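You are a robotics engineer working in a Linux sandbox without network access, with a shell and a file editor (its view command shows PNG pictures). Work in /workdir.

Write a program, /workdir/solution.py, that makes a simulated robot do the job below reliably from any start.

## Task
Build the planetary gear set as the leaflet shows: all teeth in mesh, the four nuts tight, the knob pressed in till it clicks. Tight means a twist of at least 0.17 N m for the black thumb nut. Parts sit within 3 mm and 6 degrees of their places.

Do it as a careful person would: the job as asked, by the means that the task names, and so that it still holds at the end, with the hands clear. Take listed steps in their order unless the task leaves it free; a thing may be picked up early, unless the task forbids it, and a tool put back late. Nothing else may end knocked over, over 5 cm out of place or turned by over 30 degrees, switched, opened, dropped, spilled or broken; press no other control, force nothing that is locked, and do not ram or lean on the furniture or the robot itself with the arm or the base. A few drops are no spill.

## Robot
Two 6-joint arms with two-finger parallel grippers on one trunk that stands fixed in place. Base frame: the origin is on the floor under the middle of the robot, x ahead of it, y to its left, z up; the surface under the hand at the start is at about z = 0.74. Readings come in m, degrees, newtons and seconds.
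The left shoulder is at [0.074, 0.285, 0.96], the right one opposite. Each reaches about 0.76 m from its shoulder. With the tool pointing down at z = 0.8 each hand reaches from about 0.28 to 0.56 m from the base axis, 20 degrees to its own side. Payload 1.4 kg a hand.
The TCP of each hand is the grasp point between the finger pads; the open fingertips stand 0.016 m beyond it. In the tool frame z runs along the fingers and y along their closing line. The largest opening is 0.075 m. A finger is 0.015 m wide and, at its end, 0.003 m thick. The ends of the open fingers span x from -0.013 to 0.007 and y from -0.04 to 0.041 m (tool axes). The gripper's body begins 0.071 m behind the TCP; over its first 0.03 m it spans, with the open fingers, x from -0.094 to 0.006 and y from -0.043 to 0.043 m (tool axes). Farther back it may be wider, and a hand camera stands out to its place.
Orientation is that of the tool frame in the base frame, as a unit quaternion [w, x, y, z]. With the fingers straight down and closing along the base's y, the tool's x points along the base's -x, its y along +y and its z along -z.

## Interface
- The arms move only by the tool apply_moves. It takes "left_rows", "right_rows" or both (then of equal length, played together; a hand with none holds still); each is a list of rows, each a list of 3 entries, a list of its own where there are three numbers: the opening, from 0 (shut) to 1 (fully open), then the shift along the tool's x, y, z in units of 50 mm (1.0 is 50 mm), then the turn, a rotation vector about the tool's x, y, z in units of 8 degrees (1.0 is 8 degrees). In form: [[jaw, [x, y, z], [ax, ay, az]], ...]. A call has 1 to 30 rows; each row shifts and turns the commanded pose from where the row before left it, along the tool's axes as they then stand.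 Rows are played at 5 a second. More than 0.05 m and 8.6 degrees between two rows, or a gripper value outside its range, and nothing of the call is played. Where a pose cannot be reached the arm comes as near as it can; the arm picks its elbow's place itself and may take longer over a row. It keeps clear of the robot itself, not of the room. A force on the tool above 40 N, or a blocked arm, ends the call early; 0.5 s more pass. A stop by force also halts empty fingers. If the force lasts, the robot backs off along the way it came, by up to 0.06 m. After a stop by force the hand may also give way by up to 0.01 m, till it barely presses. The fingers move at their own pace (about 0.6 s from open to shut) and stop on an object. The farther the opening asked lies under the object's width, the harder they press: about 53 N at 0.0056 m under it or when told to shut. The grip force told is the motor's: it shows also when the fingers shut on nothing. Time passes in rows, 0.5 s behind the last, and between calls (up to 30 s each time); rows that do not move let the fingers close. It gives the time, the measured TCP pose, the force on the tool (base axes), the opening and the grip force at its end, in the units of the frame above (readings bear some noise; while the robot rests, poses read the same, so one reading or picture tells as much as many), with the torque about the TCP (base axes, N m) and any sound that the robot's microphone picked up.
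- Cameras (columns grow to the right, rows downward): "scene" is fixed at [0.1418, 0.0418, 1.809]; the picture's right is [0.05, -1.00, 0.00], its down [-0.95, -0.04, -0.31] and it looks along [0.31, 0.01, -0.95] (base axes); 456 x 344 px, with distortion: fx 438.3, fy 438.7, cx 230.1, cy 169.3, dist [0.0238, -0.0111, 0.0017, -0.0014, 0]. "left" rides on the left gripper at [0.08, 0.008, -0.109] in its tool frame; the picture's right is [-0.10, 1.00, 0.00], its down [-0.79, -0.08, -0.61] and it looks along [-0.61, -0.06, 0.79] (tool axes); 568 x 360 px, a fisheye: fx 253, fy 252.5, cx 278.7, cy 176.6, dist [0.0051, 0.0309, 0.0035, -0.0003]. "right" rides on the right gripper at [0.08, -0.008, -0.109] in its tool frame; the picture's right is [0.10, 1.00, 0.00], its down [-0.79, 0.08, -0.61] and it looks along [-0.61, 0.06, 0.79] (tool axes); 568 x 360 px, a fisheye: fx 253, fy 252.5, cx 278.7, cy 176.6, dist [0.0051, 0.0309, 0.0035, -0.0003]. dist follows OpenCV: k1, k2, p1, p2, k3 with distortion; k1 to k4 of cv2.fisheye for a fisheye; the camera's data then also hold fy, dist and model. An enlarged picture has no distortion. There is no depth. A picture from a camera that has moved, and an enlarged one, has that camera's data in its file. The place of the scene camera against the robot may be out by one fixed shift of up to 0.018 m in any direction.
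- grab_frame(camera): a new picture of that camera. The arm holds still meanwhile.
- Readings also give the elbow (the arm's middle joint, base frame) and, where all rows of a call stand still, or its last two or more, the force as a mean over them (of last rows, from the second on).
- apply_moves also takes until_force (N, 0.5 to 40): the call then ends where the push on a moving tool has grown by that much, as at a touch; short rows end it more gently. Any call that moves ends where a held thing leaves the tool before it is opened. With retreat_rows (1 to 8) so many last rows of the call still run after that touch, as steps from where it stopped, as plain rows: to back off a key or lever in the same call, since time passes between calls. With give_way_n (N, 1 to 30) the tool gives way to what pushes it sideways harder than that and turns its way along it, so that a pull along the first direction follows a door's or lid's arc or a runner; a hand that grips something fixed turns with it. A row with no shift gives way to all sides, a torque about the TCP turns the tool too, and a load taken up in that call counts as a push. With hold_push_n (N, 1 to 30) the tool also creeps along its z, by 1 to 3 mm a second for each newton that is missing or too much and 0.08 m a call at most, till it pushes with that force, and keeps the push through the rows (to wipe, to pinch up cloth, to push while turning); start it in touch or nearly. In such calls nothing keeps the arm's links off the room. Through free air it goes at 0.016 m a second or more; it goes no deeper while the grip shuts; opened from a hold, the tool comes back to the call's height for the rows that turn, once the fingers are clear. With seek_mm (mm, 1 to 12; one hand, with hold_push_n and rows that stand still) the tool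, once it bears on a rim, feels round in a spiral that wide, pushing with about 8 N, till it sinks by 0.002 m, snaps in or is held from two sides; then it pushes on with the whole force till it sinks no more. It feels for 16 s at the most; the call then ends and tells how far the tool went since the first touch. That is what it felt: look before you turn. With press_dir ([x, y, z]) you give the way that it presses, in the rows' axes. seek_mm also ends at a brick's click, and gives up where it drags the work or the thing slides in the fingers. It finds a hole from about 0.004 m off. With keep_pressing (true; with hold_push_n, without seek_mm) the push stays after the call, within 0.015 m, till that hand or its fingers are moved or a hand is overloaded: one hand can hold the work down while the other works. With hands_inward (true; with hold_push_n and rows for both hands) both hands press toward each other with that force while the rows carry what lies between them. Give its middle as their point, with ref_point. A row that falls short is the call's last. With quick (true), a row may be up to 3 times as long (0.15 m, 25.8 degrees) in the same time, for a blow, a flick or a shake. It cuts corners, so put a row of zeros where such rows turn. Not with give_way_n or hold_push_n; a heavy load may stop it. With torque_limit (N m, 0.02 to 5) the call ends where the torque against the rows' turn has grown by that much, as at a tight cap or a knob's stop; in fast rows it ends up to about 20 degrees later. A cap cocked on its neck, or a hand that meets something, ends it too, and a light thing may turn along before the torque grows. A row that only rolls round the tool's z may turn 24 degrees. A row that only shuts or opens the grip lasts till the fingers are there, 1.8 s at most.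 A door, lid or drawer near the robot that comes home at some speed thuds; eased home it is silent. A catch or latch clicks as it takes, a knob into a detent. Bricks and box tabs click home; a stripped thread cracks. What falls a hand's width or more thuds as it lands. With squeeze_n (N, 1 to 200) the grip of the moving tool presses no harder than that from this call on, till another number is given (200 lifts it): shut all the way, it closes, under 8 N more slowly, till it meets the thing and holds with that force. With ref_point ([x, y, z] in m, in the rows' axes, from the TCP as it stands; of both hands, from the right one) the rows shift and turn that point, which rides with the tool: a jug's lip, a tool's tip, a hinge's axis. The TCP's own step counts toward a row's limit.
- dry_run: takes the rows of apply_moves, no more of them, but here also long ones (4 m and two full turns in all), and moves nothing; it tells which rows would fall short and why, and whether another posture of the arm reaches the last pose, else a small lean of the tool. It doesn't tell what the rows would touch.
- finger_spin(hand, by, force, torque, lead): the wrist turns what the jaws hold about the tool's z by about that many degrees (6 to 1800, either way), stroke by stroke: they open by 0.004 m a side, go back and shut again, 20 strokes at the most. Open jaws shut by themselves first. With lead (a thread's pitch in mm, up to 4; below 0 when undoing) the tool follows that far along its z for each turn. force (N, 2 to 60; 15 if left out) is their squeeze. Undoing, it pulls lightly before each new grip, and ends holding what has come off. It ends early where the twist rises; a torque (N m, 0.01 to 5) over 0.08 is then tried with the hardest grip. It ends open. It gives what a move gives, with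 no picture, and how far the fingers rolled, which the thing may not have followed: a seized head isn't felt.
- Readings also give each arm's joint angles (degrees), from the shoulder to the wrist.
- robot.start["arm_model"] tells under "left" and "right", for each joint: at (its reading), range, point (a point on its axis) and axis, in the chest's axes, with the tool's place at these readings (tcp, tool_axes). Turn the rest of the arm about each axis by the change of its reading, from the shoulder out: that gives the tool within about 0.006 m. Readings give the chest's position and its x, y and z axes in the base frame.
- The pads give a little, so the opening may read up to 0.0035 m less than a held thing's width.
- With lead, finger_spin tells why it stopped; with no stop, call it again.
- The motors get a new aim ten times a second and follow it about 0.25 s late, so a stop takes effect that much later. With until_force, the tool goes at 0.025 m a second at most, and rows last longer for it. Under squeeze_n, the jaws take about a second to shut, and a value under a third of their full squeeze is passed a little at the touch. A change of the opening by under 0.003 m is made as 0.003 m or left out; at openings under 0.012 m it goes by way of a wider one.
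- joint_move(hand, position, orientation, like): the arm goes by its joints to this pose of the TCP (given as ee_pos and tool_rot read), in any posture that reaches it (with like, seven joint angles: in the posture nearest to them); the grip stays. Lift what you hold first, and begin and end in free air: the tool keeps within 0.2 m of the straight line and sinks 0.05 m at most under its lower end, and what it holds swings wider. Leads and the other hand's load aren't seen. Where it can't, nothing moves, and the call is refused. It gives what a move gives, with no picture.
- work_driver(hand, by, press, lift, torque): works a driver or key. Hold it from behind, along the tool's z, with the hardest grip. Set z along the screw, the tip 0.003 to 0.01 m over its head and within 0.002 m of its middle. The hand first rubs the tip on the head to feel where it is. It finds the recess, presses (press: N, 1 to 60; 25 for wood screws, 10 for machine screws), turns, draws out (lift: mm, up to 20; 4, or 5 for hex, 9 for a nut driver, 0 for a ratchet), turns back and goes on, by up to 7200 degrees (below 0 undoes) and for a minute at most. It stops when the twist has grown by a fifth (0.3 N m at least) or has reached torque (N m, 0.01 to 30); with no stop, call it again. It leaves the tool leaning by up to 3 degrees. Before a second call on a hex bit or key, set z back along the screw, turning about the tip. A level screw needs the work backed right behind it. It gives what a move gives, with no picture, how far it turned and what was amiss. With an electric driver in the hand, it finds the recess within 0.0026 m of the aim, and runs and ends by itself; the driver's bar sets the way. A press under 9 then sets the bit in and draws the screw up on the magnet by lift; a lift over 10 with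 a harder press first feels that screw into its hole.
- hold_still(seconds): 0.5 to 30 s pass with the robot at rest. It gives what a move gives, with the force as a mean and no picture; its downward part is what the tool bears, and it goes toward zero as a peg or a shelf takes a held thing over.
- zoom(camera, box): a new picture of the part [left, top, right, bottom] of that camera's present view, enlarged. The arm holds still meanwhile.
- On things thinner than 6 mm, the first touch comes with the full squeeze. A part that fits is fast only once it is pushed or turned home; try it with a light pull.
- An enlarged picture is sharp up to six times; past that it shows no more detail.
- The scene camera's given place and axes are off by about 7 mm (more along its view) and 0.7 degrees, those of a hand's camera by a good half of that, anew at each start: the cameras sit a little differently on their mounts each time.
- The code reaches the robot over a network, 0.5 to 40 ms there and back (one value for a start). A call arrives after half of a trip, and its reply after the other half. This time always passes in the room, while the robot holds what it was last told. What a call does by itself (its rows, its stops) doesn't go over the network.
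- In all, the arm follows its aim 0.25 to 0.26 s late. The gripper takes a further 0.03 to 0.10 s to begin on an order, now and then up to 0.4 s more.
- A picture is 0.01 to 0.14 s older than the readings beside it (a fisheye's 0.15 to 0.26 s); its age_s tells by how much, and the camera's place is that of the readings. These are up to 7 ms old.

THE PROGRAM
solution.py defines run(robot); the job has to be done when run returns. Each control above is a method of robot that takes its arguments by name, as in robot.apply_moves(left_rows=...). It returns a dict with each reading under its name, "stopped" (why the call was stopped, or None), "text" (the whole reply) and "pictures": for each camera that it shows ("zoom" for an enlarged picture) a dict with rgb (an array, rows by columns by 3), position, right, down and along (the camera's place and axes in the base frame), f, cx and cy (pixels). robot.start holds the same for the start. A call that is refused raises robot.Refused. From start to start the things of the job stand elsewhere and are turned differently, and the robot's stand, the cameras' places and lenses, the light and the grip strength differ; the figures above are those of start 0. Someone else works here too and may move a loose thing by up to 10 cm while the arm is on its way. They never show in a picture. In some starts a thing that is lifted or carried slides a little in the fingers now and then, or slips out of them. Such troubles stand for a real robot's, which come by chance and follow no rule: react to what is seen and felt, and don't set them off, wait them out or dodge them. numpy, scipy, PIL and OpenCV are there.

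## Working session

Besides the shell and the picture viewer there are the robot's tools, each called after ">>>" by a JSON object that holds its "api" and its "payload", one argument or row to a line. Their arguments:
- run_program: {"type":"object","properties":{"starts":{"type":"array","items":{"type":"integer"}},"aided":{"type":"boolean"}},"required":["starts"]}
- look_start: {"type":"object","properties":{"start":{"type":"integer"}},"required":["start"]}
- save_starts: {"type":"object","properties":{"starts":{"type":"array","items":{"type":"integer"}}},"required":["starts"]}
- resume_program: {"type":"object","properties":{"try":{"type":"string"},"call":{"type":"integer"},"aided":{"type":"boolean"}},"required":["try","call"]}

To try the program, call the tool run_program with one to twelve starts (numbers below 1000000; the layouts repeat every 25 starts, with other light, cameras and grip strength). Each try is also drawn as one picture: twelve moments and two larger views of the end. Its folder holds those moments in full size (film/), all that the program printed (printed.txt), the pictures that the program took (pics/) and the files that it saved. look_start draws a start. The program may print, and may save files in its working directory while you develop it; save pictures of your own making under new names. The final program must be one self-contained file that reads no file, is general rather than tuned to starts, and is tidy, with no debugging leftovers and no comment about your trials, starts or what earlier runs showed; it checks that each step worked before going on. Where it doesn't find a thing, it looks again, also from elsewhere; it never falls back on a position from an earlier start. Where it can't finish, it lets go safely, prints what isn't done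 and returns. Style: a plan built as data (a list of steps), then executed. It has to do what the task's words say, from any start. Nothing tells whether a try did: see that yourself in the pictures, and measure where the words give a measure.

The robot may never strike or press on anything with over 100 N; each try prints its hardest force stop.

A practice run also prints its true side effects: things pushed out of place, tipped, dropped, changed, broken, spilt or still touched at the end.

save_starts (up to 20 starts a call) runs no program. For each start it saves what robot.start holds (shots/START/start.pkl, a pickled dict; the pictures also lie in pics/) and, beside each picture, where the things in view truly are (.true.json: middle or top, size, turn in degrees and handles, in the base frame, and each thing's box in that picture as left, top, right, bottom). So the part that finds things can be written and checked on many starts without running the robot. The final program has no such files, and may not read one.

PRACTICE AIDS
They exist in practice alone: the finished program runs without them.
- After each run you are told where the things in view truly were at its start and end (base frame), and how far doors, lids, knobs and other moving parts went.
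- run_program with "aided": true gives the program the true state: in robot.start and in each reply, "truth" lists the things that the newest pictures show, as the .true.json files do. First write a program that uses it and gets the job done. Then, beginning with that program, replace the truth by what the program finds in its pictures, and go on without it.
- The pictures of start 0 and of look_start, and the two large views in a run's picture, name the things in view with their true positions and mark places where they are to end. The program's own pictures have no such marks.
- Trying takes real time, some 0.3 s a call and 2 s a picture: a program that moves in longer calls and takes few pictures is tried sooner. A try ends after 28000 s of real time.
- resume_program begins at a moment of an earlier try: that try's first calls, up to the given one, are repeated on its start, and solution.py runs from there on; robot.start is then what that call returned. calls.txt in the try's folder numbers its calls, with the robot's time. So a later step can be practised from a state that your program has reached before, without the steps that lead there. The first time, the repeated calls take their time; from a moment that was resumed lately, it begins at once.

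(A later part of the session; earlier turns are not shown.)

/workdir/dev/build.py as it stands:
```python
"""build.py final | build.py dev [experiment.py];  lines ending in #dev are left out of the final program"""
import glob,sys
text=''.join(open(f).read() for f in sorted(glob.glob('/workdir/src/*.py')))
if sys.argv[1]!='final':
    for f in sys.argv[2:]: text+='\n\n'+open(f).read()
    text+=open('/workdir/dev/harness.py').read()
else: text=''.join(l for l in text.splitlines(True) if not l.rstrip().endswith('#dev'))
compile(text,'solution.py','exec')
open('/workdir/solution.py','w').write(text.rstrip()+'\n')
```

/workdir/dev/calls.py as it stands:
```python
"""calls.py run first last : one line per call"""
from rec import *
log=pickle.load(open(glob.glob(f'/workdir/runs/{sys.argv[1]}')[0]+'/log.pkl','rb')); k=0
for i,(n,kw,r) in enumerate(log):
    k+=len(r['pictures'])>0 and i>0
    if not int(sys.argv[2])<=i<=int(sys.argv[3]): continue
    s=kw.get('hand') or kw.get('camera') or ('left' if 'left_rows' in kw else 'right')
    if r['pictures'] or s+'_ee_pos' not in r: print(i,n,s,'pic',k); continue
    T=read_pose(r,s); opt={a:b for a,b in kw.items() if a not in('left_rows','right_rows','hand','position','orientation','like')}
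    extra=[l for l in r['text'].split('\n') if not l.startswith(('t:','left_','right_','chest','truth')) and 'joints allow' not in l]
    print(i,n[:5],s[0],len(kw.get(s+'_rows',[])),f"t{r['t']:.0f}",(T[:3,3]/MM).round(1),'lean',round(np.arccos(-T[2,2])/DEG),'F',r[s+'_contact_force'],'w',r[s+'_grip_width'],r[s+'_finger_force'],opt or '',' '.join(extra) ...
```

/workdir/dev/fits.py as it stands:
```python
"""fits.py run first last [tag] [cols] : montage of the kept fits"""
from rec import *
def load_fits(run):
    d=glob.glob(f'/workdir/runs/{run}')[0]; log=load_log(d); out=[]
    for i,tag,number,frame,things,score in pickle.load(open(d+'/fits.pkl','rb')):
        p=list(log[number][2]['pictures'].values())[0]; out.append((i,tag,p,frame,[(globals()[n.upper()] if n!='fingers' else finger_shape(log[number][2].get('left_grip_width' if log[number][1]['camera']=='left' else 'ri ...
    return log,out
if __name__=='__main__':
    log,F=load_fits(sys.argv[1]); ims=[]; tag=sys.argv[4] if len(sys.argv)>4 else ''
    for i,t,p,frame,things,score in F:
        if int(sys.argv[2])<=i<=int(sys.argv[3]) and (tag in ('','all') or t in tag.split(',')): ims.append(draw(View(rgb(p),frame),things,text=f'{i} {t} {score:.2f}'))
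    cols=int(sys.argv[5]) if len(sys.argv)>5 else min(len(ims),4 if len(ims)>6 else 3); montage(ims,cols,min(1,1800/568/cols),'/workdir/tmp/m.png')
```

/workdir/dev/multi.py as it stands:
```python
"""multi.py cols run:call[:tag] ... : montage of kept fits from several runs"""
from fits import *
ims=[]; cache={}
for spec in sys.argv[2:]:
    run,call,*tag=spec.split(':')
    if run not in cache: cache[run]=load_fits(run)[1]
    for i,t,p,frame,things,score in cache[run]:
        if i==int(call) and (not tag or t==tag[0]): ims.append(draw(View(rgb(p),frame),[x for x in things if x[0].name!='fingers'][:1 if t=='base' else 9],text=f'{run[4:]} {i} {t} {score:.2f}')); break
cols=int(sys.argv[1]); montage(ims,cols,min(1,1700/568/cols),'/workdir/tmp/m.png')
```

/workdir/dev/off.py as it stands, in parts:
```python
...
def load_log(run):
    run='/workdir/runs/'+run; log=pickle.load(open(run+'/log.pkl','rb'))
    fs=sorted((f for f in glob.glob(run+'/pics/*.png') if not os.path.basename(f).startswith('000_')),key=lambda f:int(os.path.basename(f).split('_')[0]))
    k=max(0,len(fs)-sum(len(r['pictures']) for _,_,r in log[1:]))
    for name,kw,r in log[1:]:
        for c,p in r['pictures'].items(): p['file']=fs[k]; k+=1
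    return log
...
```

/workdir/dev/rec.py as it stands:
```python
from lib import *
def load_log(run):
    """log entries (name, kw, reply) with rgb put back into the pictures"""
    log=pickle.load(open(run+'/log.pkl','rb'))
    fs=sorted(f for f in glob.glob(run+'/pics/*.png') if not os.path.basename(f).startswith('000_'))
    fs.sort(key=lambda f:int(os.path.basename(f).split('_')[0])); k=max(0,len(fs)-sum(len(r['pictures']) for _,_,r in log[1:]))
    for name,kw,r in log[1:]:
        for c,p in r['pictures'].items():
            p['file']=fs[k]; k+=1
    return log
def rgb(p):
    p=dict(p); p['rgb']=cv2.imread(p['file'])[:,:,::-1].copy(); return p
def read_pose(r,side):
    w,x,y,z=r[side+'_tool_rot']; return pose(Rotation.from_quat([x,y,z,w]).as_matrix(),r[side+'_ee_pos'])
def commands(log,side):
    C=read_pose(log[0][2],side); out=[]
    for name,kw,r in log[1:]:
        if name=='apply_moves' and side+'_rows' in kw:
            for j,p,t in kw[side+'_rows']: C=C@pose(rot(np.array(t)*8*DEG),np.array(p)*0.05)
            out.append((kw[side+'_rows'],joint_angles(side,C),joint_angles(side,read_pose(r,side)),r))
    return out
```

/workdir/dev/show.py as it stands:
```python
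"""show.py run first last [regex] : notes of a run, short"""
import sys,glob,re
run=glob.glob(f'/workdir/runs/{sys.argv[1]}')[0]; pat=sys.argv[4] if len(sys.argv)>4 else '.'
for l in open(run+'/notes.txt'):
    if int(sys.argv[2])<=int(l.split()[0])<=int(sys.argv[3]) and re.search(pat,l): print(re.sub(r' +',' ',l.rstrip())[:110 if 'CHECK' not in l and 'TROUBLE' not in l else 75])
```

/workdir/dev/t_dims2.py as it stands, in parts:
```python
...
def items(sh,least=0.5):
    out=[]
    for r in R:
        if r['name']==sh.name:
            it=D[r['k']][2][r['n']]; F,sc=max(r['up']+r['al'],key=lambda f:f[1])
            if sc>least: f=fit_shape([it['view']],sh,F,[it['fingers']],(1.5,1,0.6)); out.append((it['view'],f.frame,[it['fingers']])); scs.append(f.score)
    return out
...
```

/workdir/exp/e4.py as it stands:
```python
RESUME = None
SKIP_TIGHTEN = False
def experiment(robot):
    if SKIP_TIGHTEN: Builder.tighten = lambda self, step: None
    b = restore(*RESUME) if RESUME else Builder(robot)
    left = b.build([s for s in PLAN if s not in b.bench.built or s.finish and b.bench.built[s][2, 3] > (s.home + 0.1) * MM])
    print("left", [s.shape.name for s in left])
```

```bash
cd /workdir; python dev/show.py 033_start45 684 800 | cut -c1-220 | head -70; python dev/calls.py 033_start45 690 730 | cut -c1-200
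```

```text
684 placed 0.86 [-1.0 -0.6 2.2 -0.1 0.0 -9.6]
684 CHECKPOINT 14 built ri(1,0,z14) su(0,1,z14) br(0,-1,z40) bu(-0,-0,z14) 
684 STEP 14 nut
688 seen nut 0.49 tilt 58.31 [414.3 -346.6 753.4] moved [-17.4 0.0 0.9]
689 seen nut 0.83 tilt 88.76 [412.6 -344.4 751.1] moved [-1.7 2.2 -2.3]
689 grasp nut right lay lean 0.00 in part 90.00 roll 0.00 open 35.50
692 settle [-0.3 1.7 -18.0 1.1 -0.2 -0.5]
693 settle [-0.8 2.7 -18.1 1.2 -0.2 -0.1]
694 settle [-0.6 2.1 -17.2 1.0 -0.3 0.1]
695 settle [6.3 -0.7 9.0 0.1 -0.7 0.1]
698 TROUBLE the hand did not get to the nut ri(1,0,z14) su(0,1,z14) br(0,-1
701 STEP 14 nut
705 seen nut 0.39 tilt 56.96 [391.5 -347.1 757.0] moved [-21.0 -2.8 5.9]
708 seen nut 0.72 tilt 89.23 [390.2 -343.5 751.3] moved [-22.3 0.9 0.3]
709 seen nut 0.76 tilt 89.37 [390.3 -343.5 751.3] moved [0.1 -0.0 -0.0]
709 grasp nut right lay lean 0.00 in part 90.00 roll 0.00 open 39.50
713 settle [-0.6 1.6 -0.3 0.3 0.1 -0.1]
714 settle [1.3 0.7 1.3 0.2 -0.2 0.4]
715 grip [0.9 0.7 1.3 0.2 -0.2 0.4] width 22.00
720 held tight 0.94 free 0.95 [-0.2 -0.0 0.5 1.1 0.8 0.3]
720 held 0.94 [-0.8 -0.6 0.5 0.1 0.5 -0.4]
722 held tight 0.94 free 0.93 [-0.1 -0.0 0.3 1.0 0.5 0.3]
722 held 0.94 [-0.1 0.0 0.2 0.1 0.3 0.1]
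723 put nut [335.5 -307.6 751.7] tilt 90.50 lean 1.17 [-2.6 1.1 9.3]
729 seen nut 0.32 tilt 76.17 [345.1 -322.6 754.0] moved [14.5 -20.5 2.4]
732 seen nut 0.36 tilt 111.67 [328.9 -308.3 755.5] moved [-1.6 -6.2 3.9]
735 seen nut 0.34 tilt 87.39 [464.7 -350.7 752.5] moved [1.2 -4.0 0.0]
738 seen nut 0.39 tilt 101.06 [443.4 -348.4 760.6] moved [-20.1 -1.7 8.1]
742 seen nut 0.38 tilt 79.74 [415.7 -351.0 757.1] moved [-7.0 0.5 4.6]
745 seen nut 0.44 tilt 36.27 [440.9 -340.5 744.9] moved [18.3 11.0 -7.6]
748 seen nut 0.25 tilt 25.92 [314.0 -276.1 753.8] moved [27.4 -14.4 1.3]
752 seen nut 0.33 tilt 86.85 [286.2 -273.3 753.6] moved [-0.4 -11.6 1.1]
775 seen nut 0.35 tilt 108.80 [399.2 -300.8 756.1] moved [-10.8 -6.0 3.6]
778 seen nut 0.31 tilt 111.89 [409.4 -304.7 755.9] moved [-0.6 -9.9 3.4]
782 seen nut 0.42 tilt 114.58 [395.4 -271.4 756.6] moved [17.8 -14.2 4.1]
785 seen nut 0.33 tilt 87.16 [380.6 -267.8 753.0] moved [3.0 -10.6 0.5]
788 seen nut 0.21 tilt 106.63 [362.5 -236.7 756.2] moved [19.8 -9.6 3.7]
791 seen nut 0.28 tilt 112.33 [347.3 -238.5 756.5] moved [4.6 -11.3 4.0]
795 seen nut 0.41 tilt 111.42 [246.3 -58.0 760.1] moved [0.4 20.6 7.6]
798 seen nut 0.34 tilt 71.49 [251.7 -70.5 751.4] moved [5.8 8.2 -1.1]
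690 apply r 24 t1432 [ 423.1 -348.9  789.1] lean 1 F [0.4, -0.2, 0.2] w 0.0358 0.2  
691 zoom right pic 158
692 apply r 12 t1435 [ 424.4 -351.   782.6] lean 1 F [-1.7, 1.1, 14.7] w 0.0359 0.1  
693 apply r 21 t1440 [ 424.9 -352.   782.7] lean 1 F [0.8, 1.4, 14.6] w 0.0358 0.1  
694 apply r 21 t1445 [ 424.8 -351.4  781.8] lean 1 F [0.6, 1.3, 18.5] w 0.0358 0.1  
695 apply r 21 t1449 [ 418.4 -348.7  755.1] lean 1 F [-0.6, 0.3, 4.2] w 0.0358 0.1  
696 apply r 1 t1450 [ 418.6 -349.9  754.7] lean 1 F [-0.2, 1.1, 9.9] w 0.0356 0.1  
697 apply r 2 t1451 [ 418.6 -349.9  754.7] lean 1 F [-0.7, 1.0, 9.1] w 0.0358 0.0  
698 apply r 3 t1452 [ 411.4 -348.4  769.1] lean 1 F [0.4, -0.8, -0.1] w 0.0358 0.0  
699 apply r 1 t1453 [ 407.6 -347.   761.6] lean 2 F [-0.7, -0.2, 0.9] w 0.0358 0.1  
700 apply r 2 t1454 [ 406.7 -346.1  760.9] lean 2 F [-0.2, 0.4, 0.0] w 0.0438 0.1  
701 apply r 5 t1456 [ 405.3 -347.   796.1] lean 2 F [-0.1, -0.6, -1.6] w 0.0438 0.1  
702 apply r 5 t1457 [ 406.7 -346.5  856.5] lean 2 F [-0.3, 0.0, -1.2] w 0.0748 0.1  
703 joint r 0 t1458 [ 411.  -348.3  869.6] lean 1 F [0.5, -0.1, -1.1] w 0.0748 0.1  
704 apply r 18 t1462 [ 418.7 -350.   874. ] lean 1 F [-0.6, 0.3, 0.0] w 0.0748 0.0  
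705 zoom right pic 159
706 grab_frame right pic 160
707 apply r 15 t1470 [ 395.4 -321.4  816.1] lean 30 F [-0.4, 0.5, -0.3] w 0.0748 0.1  
708 zoom right pic 161
709 zoom right pic 162
710 apply r 30 t1482 [ 401.  -351.3  804.5] lean 1 F [0.7, -0.5, 0.0] w 0.0398 0.0  
711 apply r 5 t1484 [ 401.7 -350.8  788.3] lean 1 F [0.0, 0.8, -0.1] w 0.0398 0.0  
712 zoom right pic 163
713 apply r 12 t1487 [ 403.  -350.3  764.6] lean 1 F [-0.4, 0.5, -0.2] w 0.0398 0.1  
714 apply r 21 t1492 [ 401.2 -349.2  763.1] lean 1 F [-1.0, 0.2, 0.7] w 0.0398 0.0  
715 apply r 1 t1493 [ 401.6 -349.2  763. ] lean 1 F [-1.2, 0.2, 0.7] w 0.022 53.1  
716 apply r 4 t1494 [ 403.4 -348.9  792. ] lean 1 F [0.1, -0.6, -0.5] w 0.022 52.6  
717 joint r 0 t1495 [ 403.4 -349.   791.9] lean 1 F [0.2, 0.3, -1.1] w 0.022 53.0  
718 apply r 30 t1501 [ 333.5 -301.4  795.5] lean 1 F [-0.7, -1.2, 0.4] w 0.022 52.8  
719 apply r 2 t1502 [ 333.4 -301.6  795.6] lean 1 F [-0.5, -0.4, -0.1] w 0.022 53.0  
720 zoom right pic 164
721 apply r 9 t1505 [ 334.2 -300.7  778.6] lean 2 F [-0.2, 0.5, 1.3] w 0.022 53.4  
722 zoom right pic 165
723 apply r 10 t1508 [ 334.7 -300.8  770.7] lean 2 F [-2.6, 1.1, 9.3] w 0.022 53.0  
724 apply r 1 t1508 [ 335.4 -301.7  772. ] lean 2 F [0.5, 0.2, 0.3] w 0.022 52.9  
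725 apply r 2 t1510 [ 336.5 -301.8  771.9] lean 2 F [0.6, -1.0, 0.1] w 0.038 0.1  
726 apply r 4 t1511 [ 335.  -302.4  802.3] lean 2 F [1.1, 0.4, -0.6] w 0.038 0.1  
727 joint r 0 t1512 [ 336.3 -302.3  802.6] lean 3 F [-0.2, 0.2, -0.1] w 0.038 0.0  
728 apply r 11 t1514 [ 340.6 -304.4  826.5] lean 2 F [-0.9, 0.6, -0.3] w 0.075 0.1  
729 zoom right pic 166
730 grab_frame right pic 167
```

```bash
cd /workdir; python dev/fits.py 033_start45 686 750 all 4; ls runs/033_start45 | head -50
```

```text
calls.txt
film
film.png
fits.pkl
log.pkl
notes.txt
pics
printed.txt
solution.py
state_121.pkl
state_143.pkl
state_172.pkl
state_196.pkl
state_248.pkl
state_275.pkl
state_305.pkl
state_328.pkl
state_356.pkl
state_405.pkl
state_436.pkl
state_461.pkl
state_485.pkl
state_537.pkl
state_560.pkl
state_612.pkl
state_633.pkl
state_684.pkl
```

View /workdir/tmp/m.png

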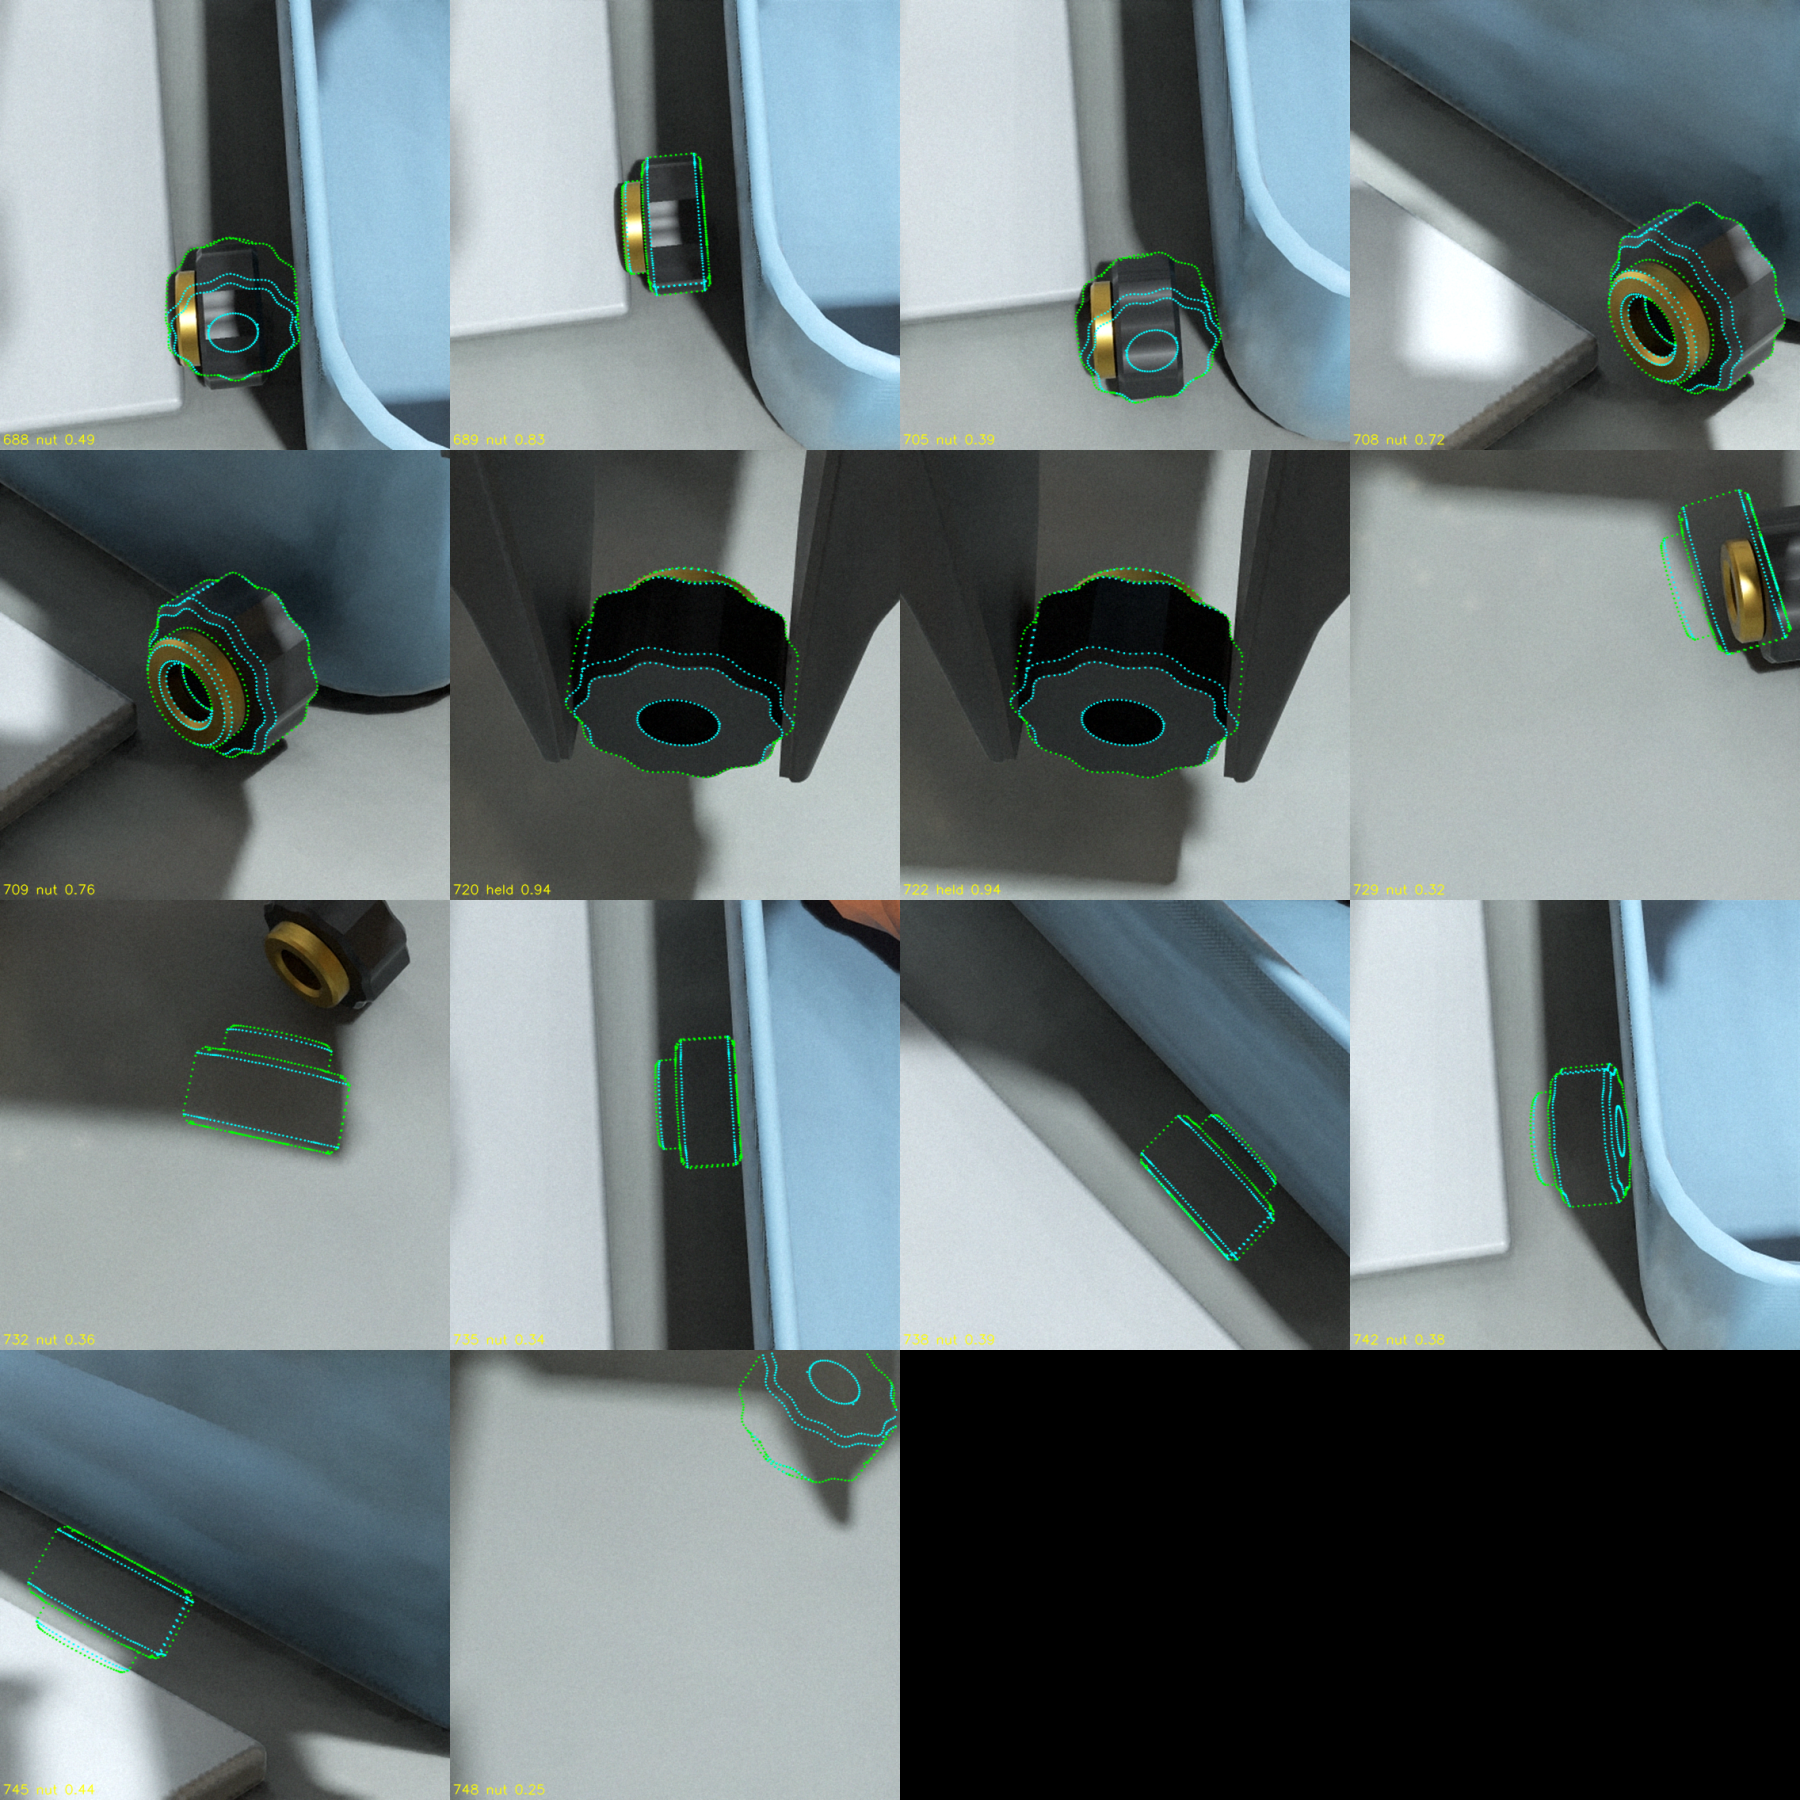

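```bash
cd /workdir; python dev/multi.py 4 033_start45:870 033_start45:899 033_start46:760 033_start46:1008 033_start46:1127 033_start46:1248 033_start46:1266 033_start46:1192; grep -n "def spots" -B48 -A40 src/30_vision.py | cut -c1-190
```

```text
294-    STEP = 1.25 * MM
295-
296-    def __init__(self, view, height, fingers):
297-        span = np.arange(-0.3, 0.3, self.STEP)
298-        middle = view.eye + unit(view.frame[:3, 2] * [1, 1, 0]) * 0.12
299-        self.points = np.stack(np.broadcast_arrays(middle[0] + span[:, None], middle[1] + span, height), -1)
300-        pixels = view.project(self.points).astype(np.float32)
301-        hidden = np.zeros(view.rgb.shape[:2], np.uint8)
302-        hidden[280:] = 1
303-        for piece in fingers[0].pieces:
304-            outline = view.project(carry(fingers[1], piece.mesh.reshape(-1, 3)))
305-            cv2.fillConvexPoly(hidden, cv2.convexHull(outline.astype(np.int32)), 1)
306-        hidden = cv2.remap(cv2.dilate(hidden, np.ones((9, 9))), pixels[..., 0], pixels[..., 1], cv2.INTER_NEAREST)
307-        self.view, self.rgb = view, view.sample(pixels, 0.7)
308-        self.tint = np.ptp(self.rgb, axis=-1) / (self.rgb.max(-1) + 25)
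309-        steep = -unit(self.points - view.eye)[..., 2] > 0.5
310-        self.valid = view.covers(pixels) & (hidden == 0) & steep & (norm(pixels - view.centre) < 270)
311-
312-    def disc(self, radius):
313-        size = 2 * int(radius / self.STEP) + 1
314-        return cv2.getStructuringElement(cv2.MORPH_ELLIPSE, (size, size))
315-
316-    def darkness(self, radius):
317-        """How much darker than their surroundings the things narrower than twice the radius are."""
318-        light = np.log(self.rgb.max(-1) + 10)
319-        return cv2.morphologyEx(light, cv2.MORPH_BLACKHAT, self.disc(radius)) * self.valid
320-
321-    def share(self, marks, inner, outer):
322-        """For each cell, the mean of the marks in the band between two radii around it."""
323-        size = int(outer / self.STEP) + 1
324-        radius = np.hypot(*np.mgrid[-size:size + 1, -size:size + 1]) * self.STEP
325-        stamp = ((radius >= inner) & (radius <= outer)).astype(np.float32)
326-        return cv2.filter2D(np.float32(marks), -1, stamp / stamp.sum(), borderType=cv2.BORDER_CONSTANT)
327-
328-    def rim(self):
329-        """How plainly the likeliest black rim shows, and its middle."""
330-        lines = np.clip(self.darkness(7 * MM), 0, 0.7) * (likeness(self.rgb, "blue") < 0.2)
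331-        votes = np.max([self.share(lines, radius - 2.5 * MM, radius + 2.5 * MM) for radius in np.array([65, 69, 73]) * MM], 0)
332-        return float(votes.max()), self.points[np.unravel_index(votes.argmax(), votes.shape)]
333-
334-    def dark_discs(self):
335-        """For each cell, how much darker a disc the size of a nut is than nearly all sides around it."""
336-        light = cv2.GaussianBlur(np.log(self.rgb.max(-1) + 10), (0, 0), 1)
337-        steps = np.round(circle(1 / self.STEP, 16)[:, None] * np.array([[8], [15], [18]]) * MM).astype(int)
338-        inside, near, far = np.moveaxis([[np.roll(light, step, (0, 1)) for step in ray] for ray in steps], 1, 0)
339-        contrast = np.sort(np.maximum(near, far) - np.maximum(inside, inside.mean(0)), 0)[2:9].mean(0)
340-        return np.clip(contrast / 0.6, 0, 1) * self.share(self.tint < 0.2, 0, 0.01) ** 2 * (self.share(self.valid, 0, 0.016) > 0.9)
341-
342:    def spots(self, shape):
343-        """Where parts of this kind seem to lie on the grey table, as (votes, point)."""
344-        inner, outer, around = np.array(SPOT_RADII[shape]) * MM
345-        if shape is NUT:
346-            votes = self.share(self.dark_discs(), 0, 2 * MM)
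347-        else:
348-            rivals = [likeness(self.rgb, other) for other in RIVALS.get(shape.colour, ())]
349-            own = likeness(self.rgb, shape.colour)
350-            marks = np.clip(2 * own - 0.4, 0, 1) * self.valid * np.all([own > rival for rival in rivals], 0)
351-            votes = self.share(marks, inner, outer) - 2 * self.share(marks, around, around + 5 * MM)
352-        votes *= self.share((self.tint < 0.16) | ~self.valid, around, around + 0.02) > 0.5
353-        peaks = (votes > 0.25) & (votes == cv2.dilate(votes, np.ones((2 * int(outer / self.STEP) + 5,) * 2)))
354-        return list(zip(votes[peaks], self.points[peaks]))
355-
356-    def shows(self, point):
357-        cell = np.round((point - self.points[0, 0])[:2] / self.STEP).astype(int)
358-        return bool((cell > 8).all() and (cell < len(self.valid) - 8).all() and self.valid[cell[0] - 8:cell[0] + 8, cell[1] - 8:cell[1] + 8].all())
359-
360-    def bin_cells(self):
361-        """The points of the plan that the light blue bin covers."""
362-        marks = cv2.morphologyEx(np.uint8((likeness(self.rgb, "sky") > 0.45) & (likeness(self.rgb, "blue") < 0.45) & self.valid),
363-                                 cv2.MORPH_OPEN, self.disc(4 * MM))
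364-        _, labels, stats, _ = cv2.connectedComponentsWithStats(marks)
365-        large = np.isin(labels, np.flatnonzero(stats[1:, 4] * self.STEP ** 2 > 0.04 ** 2) + 1)
366-        if large.any():
367-            return cv2.fillConvexPoly(np.zeros_like(marks), cv2.convexHull(np.int32(np.argwhere(large)[:, ::-1])), 1) > 0
368-        return large
369-
370-
371-def landmarks(views):
372-    """Points in the room that two of the pictures agree on."""
373-    sift, features, points = cv2.SIFT_create(), [], [np.zeros((0, 3))]
374-    for view in views:
375-        keys, looks = sift.detectAndCompute(np.uint8(np.clip(view.rgb.mean(-1), 0, 255)), None)
376-        if len(keys) > 10:
377-            features.append((view.eye, view.rays([key.pt for key in keys]), looks))
378-    for (eye, rays, looks), (other_eye, other_rays, other_looks) in combinations(features, 2):
379-        pairs = [(a.queryIdx, a.trainIdx) for a, b in cv2.BFMatcher().knnMatch(looks, other_looks, 2) if a.distance < 0.75 * b.distance]
380-        first, second = rays[[a for a, _ in pairs]], other_rays[[b for _, b in pairs]]
381-        across = np.cross(first, second)
382-        depth = (np.cross(other_eye - eye, second) * across).sum(1) / (norm(across) ** 2 + 1e-12)
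```

View /workdir/tmp/m.png

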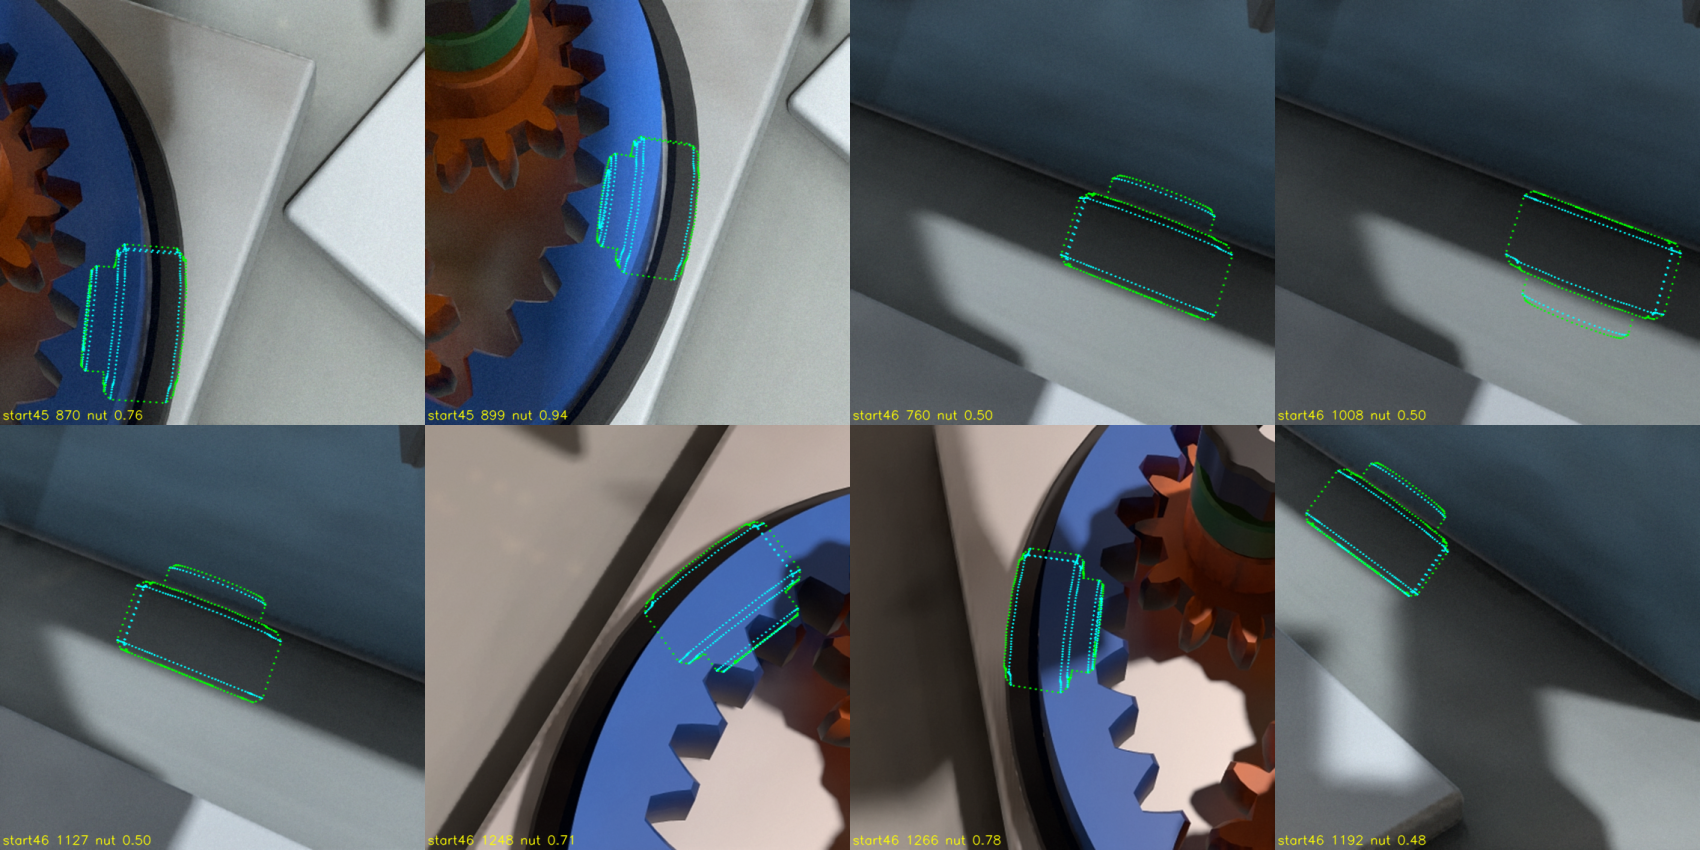

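```bash
cd /workdir; python - <<'E'
import sys; sys.path.insert(0,'dev')
from off import *
log=load_log('033_start46')
last=None
for i,(n,kw,r) in enumerate(log):
    if r.get('truth'):
        nuts={t['name']:np.round(t.get('middle',t.get('top')),3).tolist() for t in r['truth'] if 'nut' in t['name']}
        for k,v in nuts.items():
            last=last or {}
            if k not in last or np.abs(np.array(last[k])-v).max()>0.004: print(i,k,v); last[k]=v
print([t for t in log[0][2]['truth'] if 'nut' in t['name']][-1])
E
python dev/show.py 033_start46 0 780 'TROUBLE|STEP|seen nut' | cut -c1-120 | tail -32
```

```text
260 STEP 5 planet
287 STEP 6 planet
330 STEP 7 planet
376 STEP 8 planet
418 STEP 9 sun
446 STEP 10 bridge
468 STEP 11 nut
473 seen nut 0.90 tilt 0.79 [457.5 -158.4 754.3] moved [0.9 1.3 1.8]
548 STEP 12 nut
552 seen nut 0.90 tilt 0.46 [545.6 -190.6 753.5] moved [2.3 0.0 1.0]
628 STEP 13 nut
632 seen nut 0.69 tilt 3.79 [568.4 -152.4 758.4] moved [-2.0 1.7 5.9]
634 TROUBLE the nut is not where it was ri(-1,0,z14) su(-1,0,z14) br(-1,0,z
637 STEP 13 nut
640 seen nut 0.69 tilt 3.32 [568.1 -152.4 759.5] moved [-0.3 0.0 1.0]
647 TROUBLE the nut was not gripped ri(-1,0,z14) su(-1,0,z14) br(-1,0,z40) 
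650 STEP 13 nut
653 seen nut 0.82 tilt 22.79 [442.6 -339.9 751.8] moved [-0.1 1.0 -0.7]
739 STEP 14 nut
743 seen nut 0.34 tilt 45.12 [584.1 -144.0 753.3] moved [16.0 8.3 -6.2]
746 seen nut 0.27 tilt 33.41 [560.1 -146.4 752.1] moved [-8.0 5.9 -7.4]
749 seen nut 0.12 tilt 1.83 [506.2 -151.9 750.4] moved [17.0 -2.6 -2.1]
753 seen nut 0.32 tilt 81.87 [505.2 -160.2 754.9] moved [15.9 -10.9 2.4]
756 seen nut 0.37 tilt 91.89 [504.6 -365.3 755.8] moved [-2.3 -7.8 3.3]
759 seen nut 0.50 tilt 137.52 [486.4 -353.4 753.4] moved [-20.5 4.1 0.9]
760 seen nut 0.50 tilt 137.43 [470.6 -353.9 752.8] moved [-15.9 -0.5 -0.6]
762 TROUBLE the nut is not where it was ri(0,0,z14) su(0,0,z14) br(0,0,z40)
765 STEP 14 nut
768 seen nut 0.32 tilt 84.83 [483.2 -365.6 756.1] moved [12.6 -11.7 3.3]
771 seen nut 0.39 tilt 35.47 [489.2 -348.9 749.6] moved [18.6 5.1 -3.2]
774 seen nut 0.36 tilt 78.64 [426.8 -363.6 756.9] moved [-4.0 4.0 4.4]
778 seen nut 0.40 tilt 141.74 [449.2 -356.6 748.4] moved [18.5 11.0 -4.1]Traceback (most recent call last):
  File "<stdin>", line 7, in <module>
    return _wrapfunc(a, 'round', decimals=decimals, out=out)
    return _wrapit(obj, method, *args, **kwds)
    result = getattr(arr, method)(*args, **kwds)
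TypeError: unsupported operand type(s) for *: 'NoneType' and 'float'
```

```bash
cd /workdir; sed -n 95,290p src/30_vision.py | cut -c1-200
```

```text
                          np.full(keep.sum(), piece.colour, "U8")))
    points, outward, outline, lengths, colour = (np.concatenate(column) for column in zip(*found))
    some, limit = np.flatnonzero(view.covers(view.project(carry(frame, points)), 4)), limit + 150 * len(shape.riders)
    if len(some) > limit:
        some = some[np.linspace(0, len(some) - 1, limit).astype(int)]
    sight = carry(frame, points[some] + outward[some] * outline[some, None] * 0.4 * MM) - view.eye
    distance, behind = first_hits(view.eye, unit(sight), [(member, frame @ place) for member, place in members] + list(others))
    seen = distance > norm(sight) - 1.2 * MM
    behind = np.where(outline[some], behind, colour[some])[seen]
    some = some[seen]
    return points[some], outward[some], lengths[some], colour[some], behind


class Profiles:
    """The picture's edge strength across each visible model edge."""

    def __init__(self, view, shape, frame, others, reach):
        self.view = view
        self.points, outward, lengths, colour, behind = visible_edges(view, shape, frame, others)
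        self.count = len(self.points)
        if self.count < 5:
            return
        self.pixels = view.project(carry(frame, self.points))
        across = view.project(carry(frame, self.points + outward * 0.1 * MM)) - self.pixels
        self.normals, self.scale = unit(across), norm(across) / (0.1 * MM)
        self.step = max(0.75, round(max(reach, 1.6 * MM) * np.median(self.scale) / 14 * 2) / 2)
        self.offsets = np.arange(-18, 19) * self.step
        line = self.pixels[:, None] + self.normals[:, None] * self.offsets[:, None]
        aside = self.normals[:, None, ::-1] * [1, -1] * 2 * self.step
        lines = [view.sample(line + k * aside, max(0.8, self.step * 0.8)) for k in (-1, 0, 1)]
        rgb = sum(lines) / 3
        self.slope = norm(np.roll(rgb, -1, 1) - np.roll(rgb, 1, 1))
        inner, outer = np.roll(rgb, 3, 1), np.roll(rgb, -3, 1)
        level = (inner + outer).mean(-1) / 2 + 20
        strength = np.sqrt(np.clip((self.slope - 0.7 * norm(lines[0] - lines[2])) / level, 0, 1))
        self.sure = (colour != behind) & np.isin(colour, [*CHROMA, "black", "dark", "slate"])
        for name in set(colour[self.sure]):
            rows = self.sure & (colour == name)
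            if name == "black":
                drop = np.log((outer[rows].mean(-1) + 8) / (inner[rows].mean(-1) + 8)) / 0.6
                drop *= np.clip(2 * (rgb[rows].mean(-1).min(1, keepdims=True) + 12) / (inner[rows].mean(-1) + 12) - 0.5, 0, 1)
            elif name == "slate":
                drop = np.maximum(0.6, np.log((outer[rows].mean(-1) + 8) / (inner[rows].mean(-1) + 8)) / 0.1)
                drop *= np.clip(2 - 7 * np.ptp(inner[rows], axis=-1) / (inner[rows].max(-1) + 25), 0, 1)
            elif name == "dark":
                drop = np.log((outer[rows].mean(-1) + 8) / (inner[rows].mean(-1) + 8)) / 0.3
            else:
                drop = (likeness(inner[rows], name) - likeness(outer[rows], name)) / 0.5
            strength[rows] *= np.clip(drop, 0, 1)
        peak = (self.slope >= np.roll(self.slope, 1, 1)) & (self.slope > np.roll(self.slope, -1, 1))
        peak[:, :3] = peak[:, -3:] = False
        self.strength = strength * peak * view.covers(line)
        before, after = np.roll(self.slope, 1, 1), np.roll(self.slope, -1, 1)
        self.places = self.offsets + self.step * 0.5 * (after - before) / np.maximum(2 * self.slope - before - after, 1e-6)
        self.weights = lengths / lengths.mean() * np.where(self.sure, 1.0, 0.4 if reach < 2.5 * MM else 0.03)

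    def match(self, frame, width):
        """Each point's distance in pixels to the likeliest picture edge, and that edge's strength."""
        moved = ((self.view.project(carry(frame, self.points)) - self.pixels) * self.normals).sum(1)
        gaps = self.places - moved[:, None]
        votes = self.strength * np.exp(-0.5 * (gaps / np.maximum(width * self.scale, 0.8)[:, None]) ** 2)
        best = np.arange(self.count), votes.argmax(1)
        return gaps[best], np.minimum(votes[best] / 0.35, 1)

    def jacobian(self, frame, pivot):
        world = carry(frame, self.points)
        here = self.view.project(world)
        slope = np.stack([((self.view.project(world + axis * 1e-5) - here) * self.normals).sum(1) / 1e-5 for axis in np.eye(3)], 1)
        return np.hstack([slope, np.cross(world - pivot, slope)])


@dataclass
class Fit:
    frame: np.ndarray
    score: float = 0.0
    seen: float = 0.0
    information: np.ndarray = field(default_factory=lambda: np.zeros((6, 6)))

    def merit(self):
        return self.score


def fit_shape(views, shape, guess, others=(), reaches=(4, 2, 1, 0.6), shift=20 * MM, turn=30 * DEG, prior=None):
    """Refines a part's pose until its edges lie on those of the pictures.

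    reaches: how far, in mm, each pass looks for edges. shift and turn: how far the pose may stray from
    the prior, for all axes or for each. The score is the share of the outline that was matched.
    """
    prior = guess if prior is None else prior
    stiffness = np.r_[np.ones(3) / shift, np.ones(3) / turn] ** 2
    fit = Fit(guess)
    for reach in reaches:
        sets = [Profiles(view, shape, fit.frame, others, reach * MM) for view in views]
        sets = [edges for edges in sets if edges.count >= 5]
        if not sets:
            return Fit(fit.frame)
        for width in reach * MM * np.array([0.6, 0.45, 0.3, 0.2]):
            pivot = carry(fit.frame, shape.middle)
            stray = np.r_[pivot - carry(prior, shape.middle), rotvec(fit.frame[:3, :3] @ prior[:3, :3].T)]
            fit.information, pull = np.zeros((6, 6)), -stiffness * stray
            for edges in sets:
                gaps, votes = edges.match(fit.frame, width)
                jacobian = edges.jacobian(fit.frame, pivot)
                weights = edges.weights * votes / (8 * np.maximum(width * edges.scale, 0.8) ** 2)
                fit.information += jacobian.T @ (jacobian * weights[:, None])
                pull += jacobian.T @ (weights * gaps)
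            step = np.linalg.solve(fit.information + np.diag(stiffness), pull)
            fit.frame = shifted(turned(fit.frame, rot(step[3:]), pivot), step[:3])
    votes = np.concatenate([edges.match(fit.frame, 0.2 * MM)[1] for edges in sets])
    weights = np.concatenate([edges.weights * np.where(edges.sure, 1.0, 0.25) for edges in sets])
    fit.score, fit.seen = float(votes @ weights / weights.sum()), float(weights.sum())
    return fit


def fit_spins(views, shape, guess, others=(), **options):
    """The best fit out of guesses that are spread over the part's turn about its axis."""
    count = int(np.ceil(shape.period * shape.radius / min(9 * MM, shape.period * shape.radius / 3 + 1e-9))) or 1
    guesses = [guess @ pose(rz(shape.period * k / count)) for k in range(count)]
    fits = [fit_shape(views, shape, frame, others, **options) for frame in guesses]
    return max(fits, key=Fit.merit)


def attitudes(shape, most_tilt):
    """Turns of a part that cover, coarsely, all the ways it can lie."""
    spins = np.arange(0, shape.period or 1, {BRIDGE: 10, PLANET: 10, SUN: 10, NUT: 18}.get(shape, 90) * DEG)
    return [rz(way) @ ry(slant) @ rz(turn - way) for slant in np.arange(0, most_tilt + 1e-6, 15 * DEG)
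            for way in np.linspace(0, 2 * np.pi, int(20 * np.sin(slant)) + 1, False) for turn in spins]


def search_shape(view, shape, near, floor, most_tilt):
    """Poses, best first, in which a part that rests on the floor has its edges on those of the picture."""
    cell = max(0.5 * MM, shape.size / 70)
    shrink, reach = norm(near - view.eye) / view.focal[0] / cell, int((0.016 + shape.size / 8) / cell)
    rgb = cv2.resize(view.rgb, None, fx=shrink, fy=shrink, interpolation=cv2.INTER_AREA)

    def directions(image, faint, power):
        """The way in which the image falls off, as a complex number; squared, it has no sign."""
        slope = -(cv2.Sobel(np.float32(image), -1, 1, 0) + 1j * cv2.Sobel(np.float32(image), -1, 0, 1))
        way = (slope / (np.abs(slope) + 1e-9)) ** power * np.abs(slope) / (np.abs(slope) + faint)
        return np.pad(cv2.GaussianBlur(np.dstack([way.real, way.imag]), (0, 0), 1), ((300, 300), (300, 300), (0, 0)))

    light = np.log(rgb.mean(-1) + 8)
    fields = {piece.colour: directions(likeness(rgb, piece.colour) if piece.colour in CHROMA else -light, 0.6, 1) for piece in shape.pieces}
    fields["any"], found = directions(light, 0.25, 2), []
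    for rotation in attitudes(shape, most_tilt):
        middle = view.on_level(view.project(near), floor - ((shape.points - shape.middle) @ rotation[2]).min())
        frame = pose(rotation, middle - rotation @ shape.middle)
        points, outward, lengths, colour, behind = visible_edges(view, shape, frame, (), 400)
        if len(points) < 20:
            continue
        pixels = view.project(carry(frame, points))
        ways = unit(view.project(carry(frame, points + outward * 0.1 * MM)) - pixels) @ [1, 1j]
        cells = ((pixels + 0.5) * shrink).astype(int)
        (left, top), (right, bottom), votes, total = cells.min(0), cells.max(0) + 1, 0, 0
        for name, picture in fields.items():
            marks = ways ** 2 * lengths * 0.5 if name == "any" else ways * lengths * ((colour == name) & (behind != name))
            stamp = np.zeros((bottom - top, right - left, 2), np.float32)
            np.add.at(stamp, (cells[:, 1] - top, cells[:, 0] - left), np.c_[marks.real, marks.imag])
            window = picture[300 + top - reach:300 + bottom + reach, 300 + left - reach:300 + right + reach]
            votes, total = votes + cv2.matchTemplate(window, stamp, cv2.TM_CCORR), total + np.abs(marks).sum()
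        move = np.array(np.unravel_index(votes.argmax(), votes.shape)[::-1]) - reach
        found.append((votes.max() / total ** 0.6, shifted(frame, view.on_level(view.project(middle) + move / shrink, middle[2]) - middle)))
    return [frame for _, frame in sorted(found, key=lambda entry: -entry[0])]


def resting(shape, frame, floor):
    return shifted(frame, UP * (floor - carry(frame, shape.points)[:, 2].min()))


def levelled(shape, frame):
    """A part that seems to stand or to lie nearly level is taken to do so."""
    axis = frame[:3, 2]
    for level in (UP, unit(axis * [1, 1, 0] + [1e-9, 0, 0])):
        if angle_between(axis, level) < (5 if shape is BUSHING else 2.5) * DEG:
            return turned(frame, swing(axis, level), carry(frame, shape.middle))
    return frame


def recognise(view, shape, near, floor, others, upright):
    """Fits, best first, of a part that lies about there: only standing, or in any way."""
    starts = []
    for frame in search_shape(view, shape, near, floor, 0 if upright else MOST_TILT[shape]):
        if len(starts) < 6 and all(angle_between(frame[:3, 2], other[:3, 2]) > 22 * DEG for other in starts):
            starts.append(frame)
    fits = []
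    for start in starts:
        fit = fit_spins([view], shape, start, others, reaches=(3, 2, 1.2), shift=np.array([8, 8, 4]) * MM, turn=(3 if upright else 12) * DEG)
        fits.append(fit_shape([view], shape, fit.frame, others, (1.5, 1, 0.6), np.array([8, 8, 4]) * MM, 12 * DEG, resting(shape, fit.frame, floor)))
    return sorted(fits, key=Fit.merit, reverse=True)


def white_balance(view):
    """Gains that make the grey table in a picture neutral."""
    rgb = view.rgb[20:140, 150:420].reshape(-1, 3) + 1
    return 1 / np.median(rgb / rgb.mean(1, keepdims=True), axis=0)
```

```bash
cd /workdir; python - <<'E'
import sys; sys.path.insert(0,'dev')
from off import *
log=load_log('033_start46')
print([t for t in log[0][2]['truth'] if 'nut' in t['name']][-1])
last={}
for i,(n,kw,r) in enumerate(log):
    for t in r.get('truth') or []:
        if 'nut' in t['name']:
            v=t.get('middle') or t.get('top') or t.get('pos')
            if v is None: continue
            k=t['name']
            if k not in last or np.abs(np.array(last[k])-v).max()>0.006: print(i,k,np.round(v,3)); last[k]=v
E
python dev/fits.py 033_start46 630 748 all 4; python dev/calls.py 033_start46 632 652 | cut -c1-120
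```

```text
{'name': 'black thumb nut', 'centre': [0.447, -0.149, 0.753], 'size': [0.024, 0.024, 0.015], 'yaw': -24.0, 'tilt': 0, 'foot_top_z': [0.746, 0.761]}
632 zoom right pic 161
633 apply r 19 t1296 [ 555.6 -144.   793.4] lean 2 F [-0.7, 0.0, 0.4] w 0.04 0.1  
634 zoom right pic 162
635 apply r 1 t1297 [ 555.  -143.2  793.7] lean 2 F [-1.4, 0.3, 0.2] w 0.04 0.1  
636 apply r 2 t1298 [ 554.9 -143.2  792.4] lean 2 F [-1.8, -1.5, -0.7] w 0.048 0.0  
637 apply r 5 t1300 [ 557.3 -142.8  837.6] lean 2 F [0.9, 0.4, -0.5] w 0.048 0.1  
638 joint r 0 t1300 [ 557.4 -142.6  837.8] lean 2 F [1.2, -0.3, -0.7] w 0.048 0.1  
639 apply r 16 t1304 [ 534.1 -149.4  824. ] lean 18 F [1.4, 0.8, 0.0] w 0.075 0.0  
640 zoom right pic 163
641 apply r 14 t1308 [ 556.  -145.3  795.4] lean 8 F [-0.4, -0.3, -0.1] w 0.04 0.1  
642 zoom right pic 164
643 apply r 11 t1311 [ 556.6 -144.9  775.5] lean 8 F [0.1, -0.1, -0.2] w 0.04 0.0  
644 apply r 1 t1312 [ 559.  -144.5  777.3] lean 8 F [0.1, -0.6, 0.7] w 0.0 38.2  
645 apply r 1 t1313 [ 560. -146.  777.] lean 8 F [2.6, 1.4, -0.2] w 0.0 38.9  
646 apply r 2 t1314 [ 559.8 -145.5  778.8] lean 8 F [-0.3, 0.3, 0.1] w 0.04 0.0  
647 apply r 3 t1315 [ 557.6 -146.2  795.1] lean 8 F [-0.1, -0.1, -0.6] w 0.04 0.2  
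648 apply r 1 t1316 [ 558.6 -146.3  796.6] lean 8 F [1.7, 1.5, -0.2] w 0.04 0.2  
649 apply r 2 t1317 [ 558.3 -146.   796.3] lean 8 F [0.1, 0.2, 0.3] w 0.048 0.1  
650 apply r 5 t1319 [ 551.4 -148.4  824.9] lean 7 F [1.4, 0.8, -1.2] w 0.048 0.0  
651 joint r 0 t1320 [ 551.5 -148.2  826. ] lean 7 F [-0.8, -0.2, -0.9] w 0.048 0.0  
652 apply r 22 t1324 [ 436.5 -332.3  876. ] lean 2 F [1.6, 0.0, -0.5] w 0.075 0.1  
```

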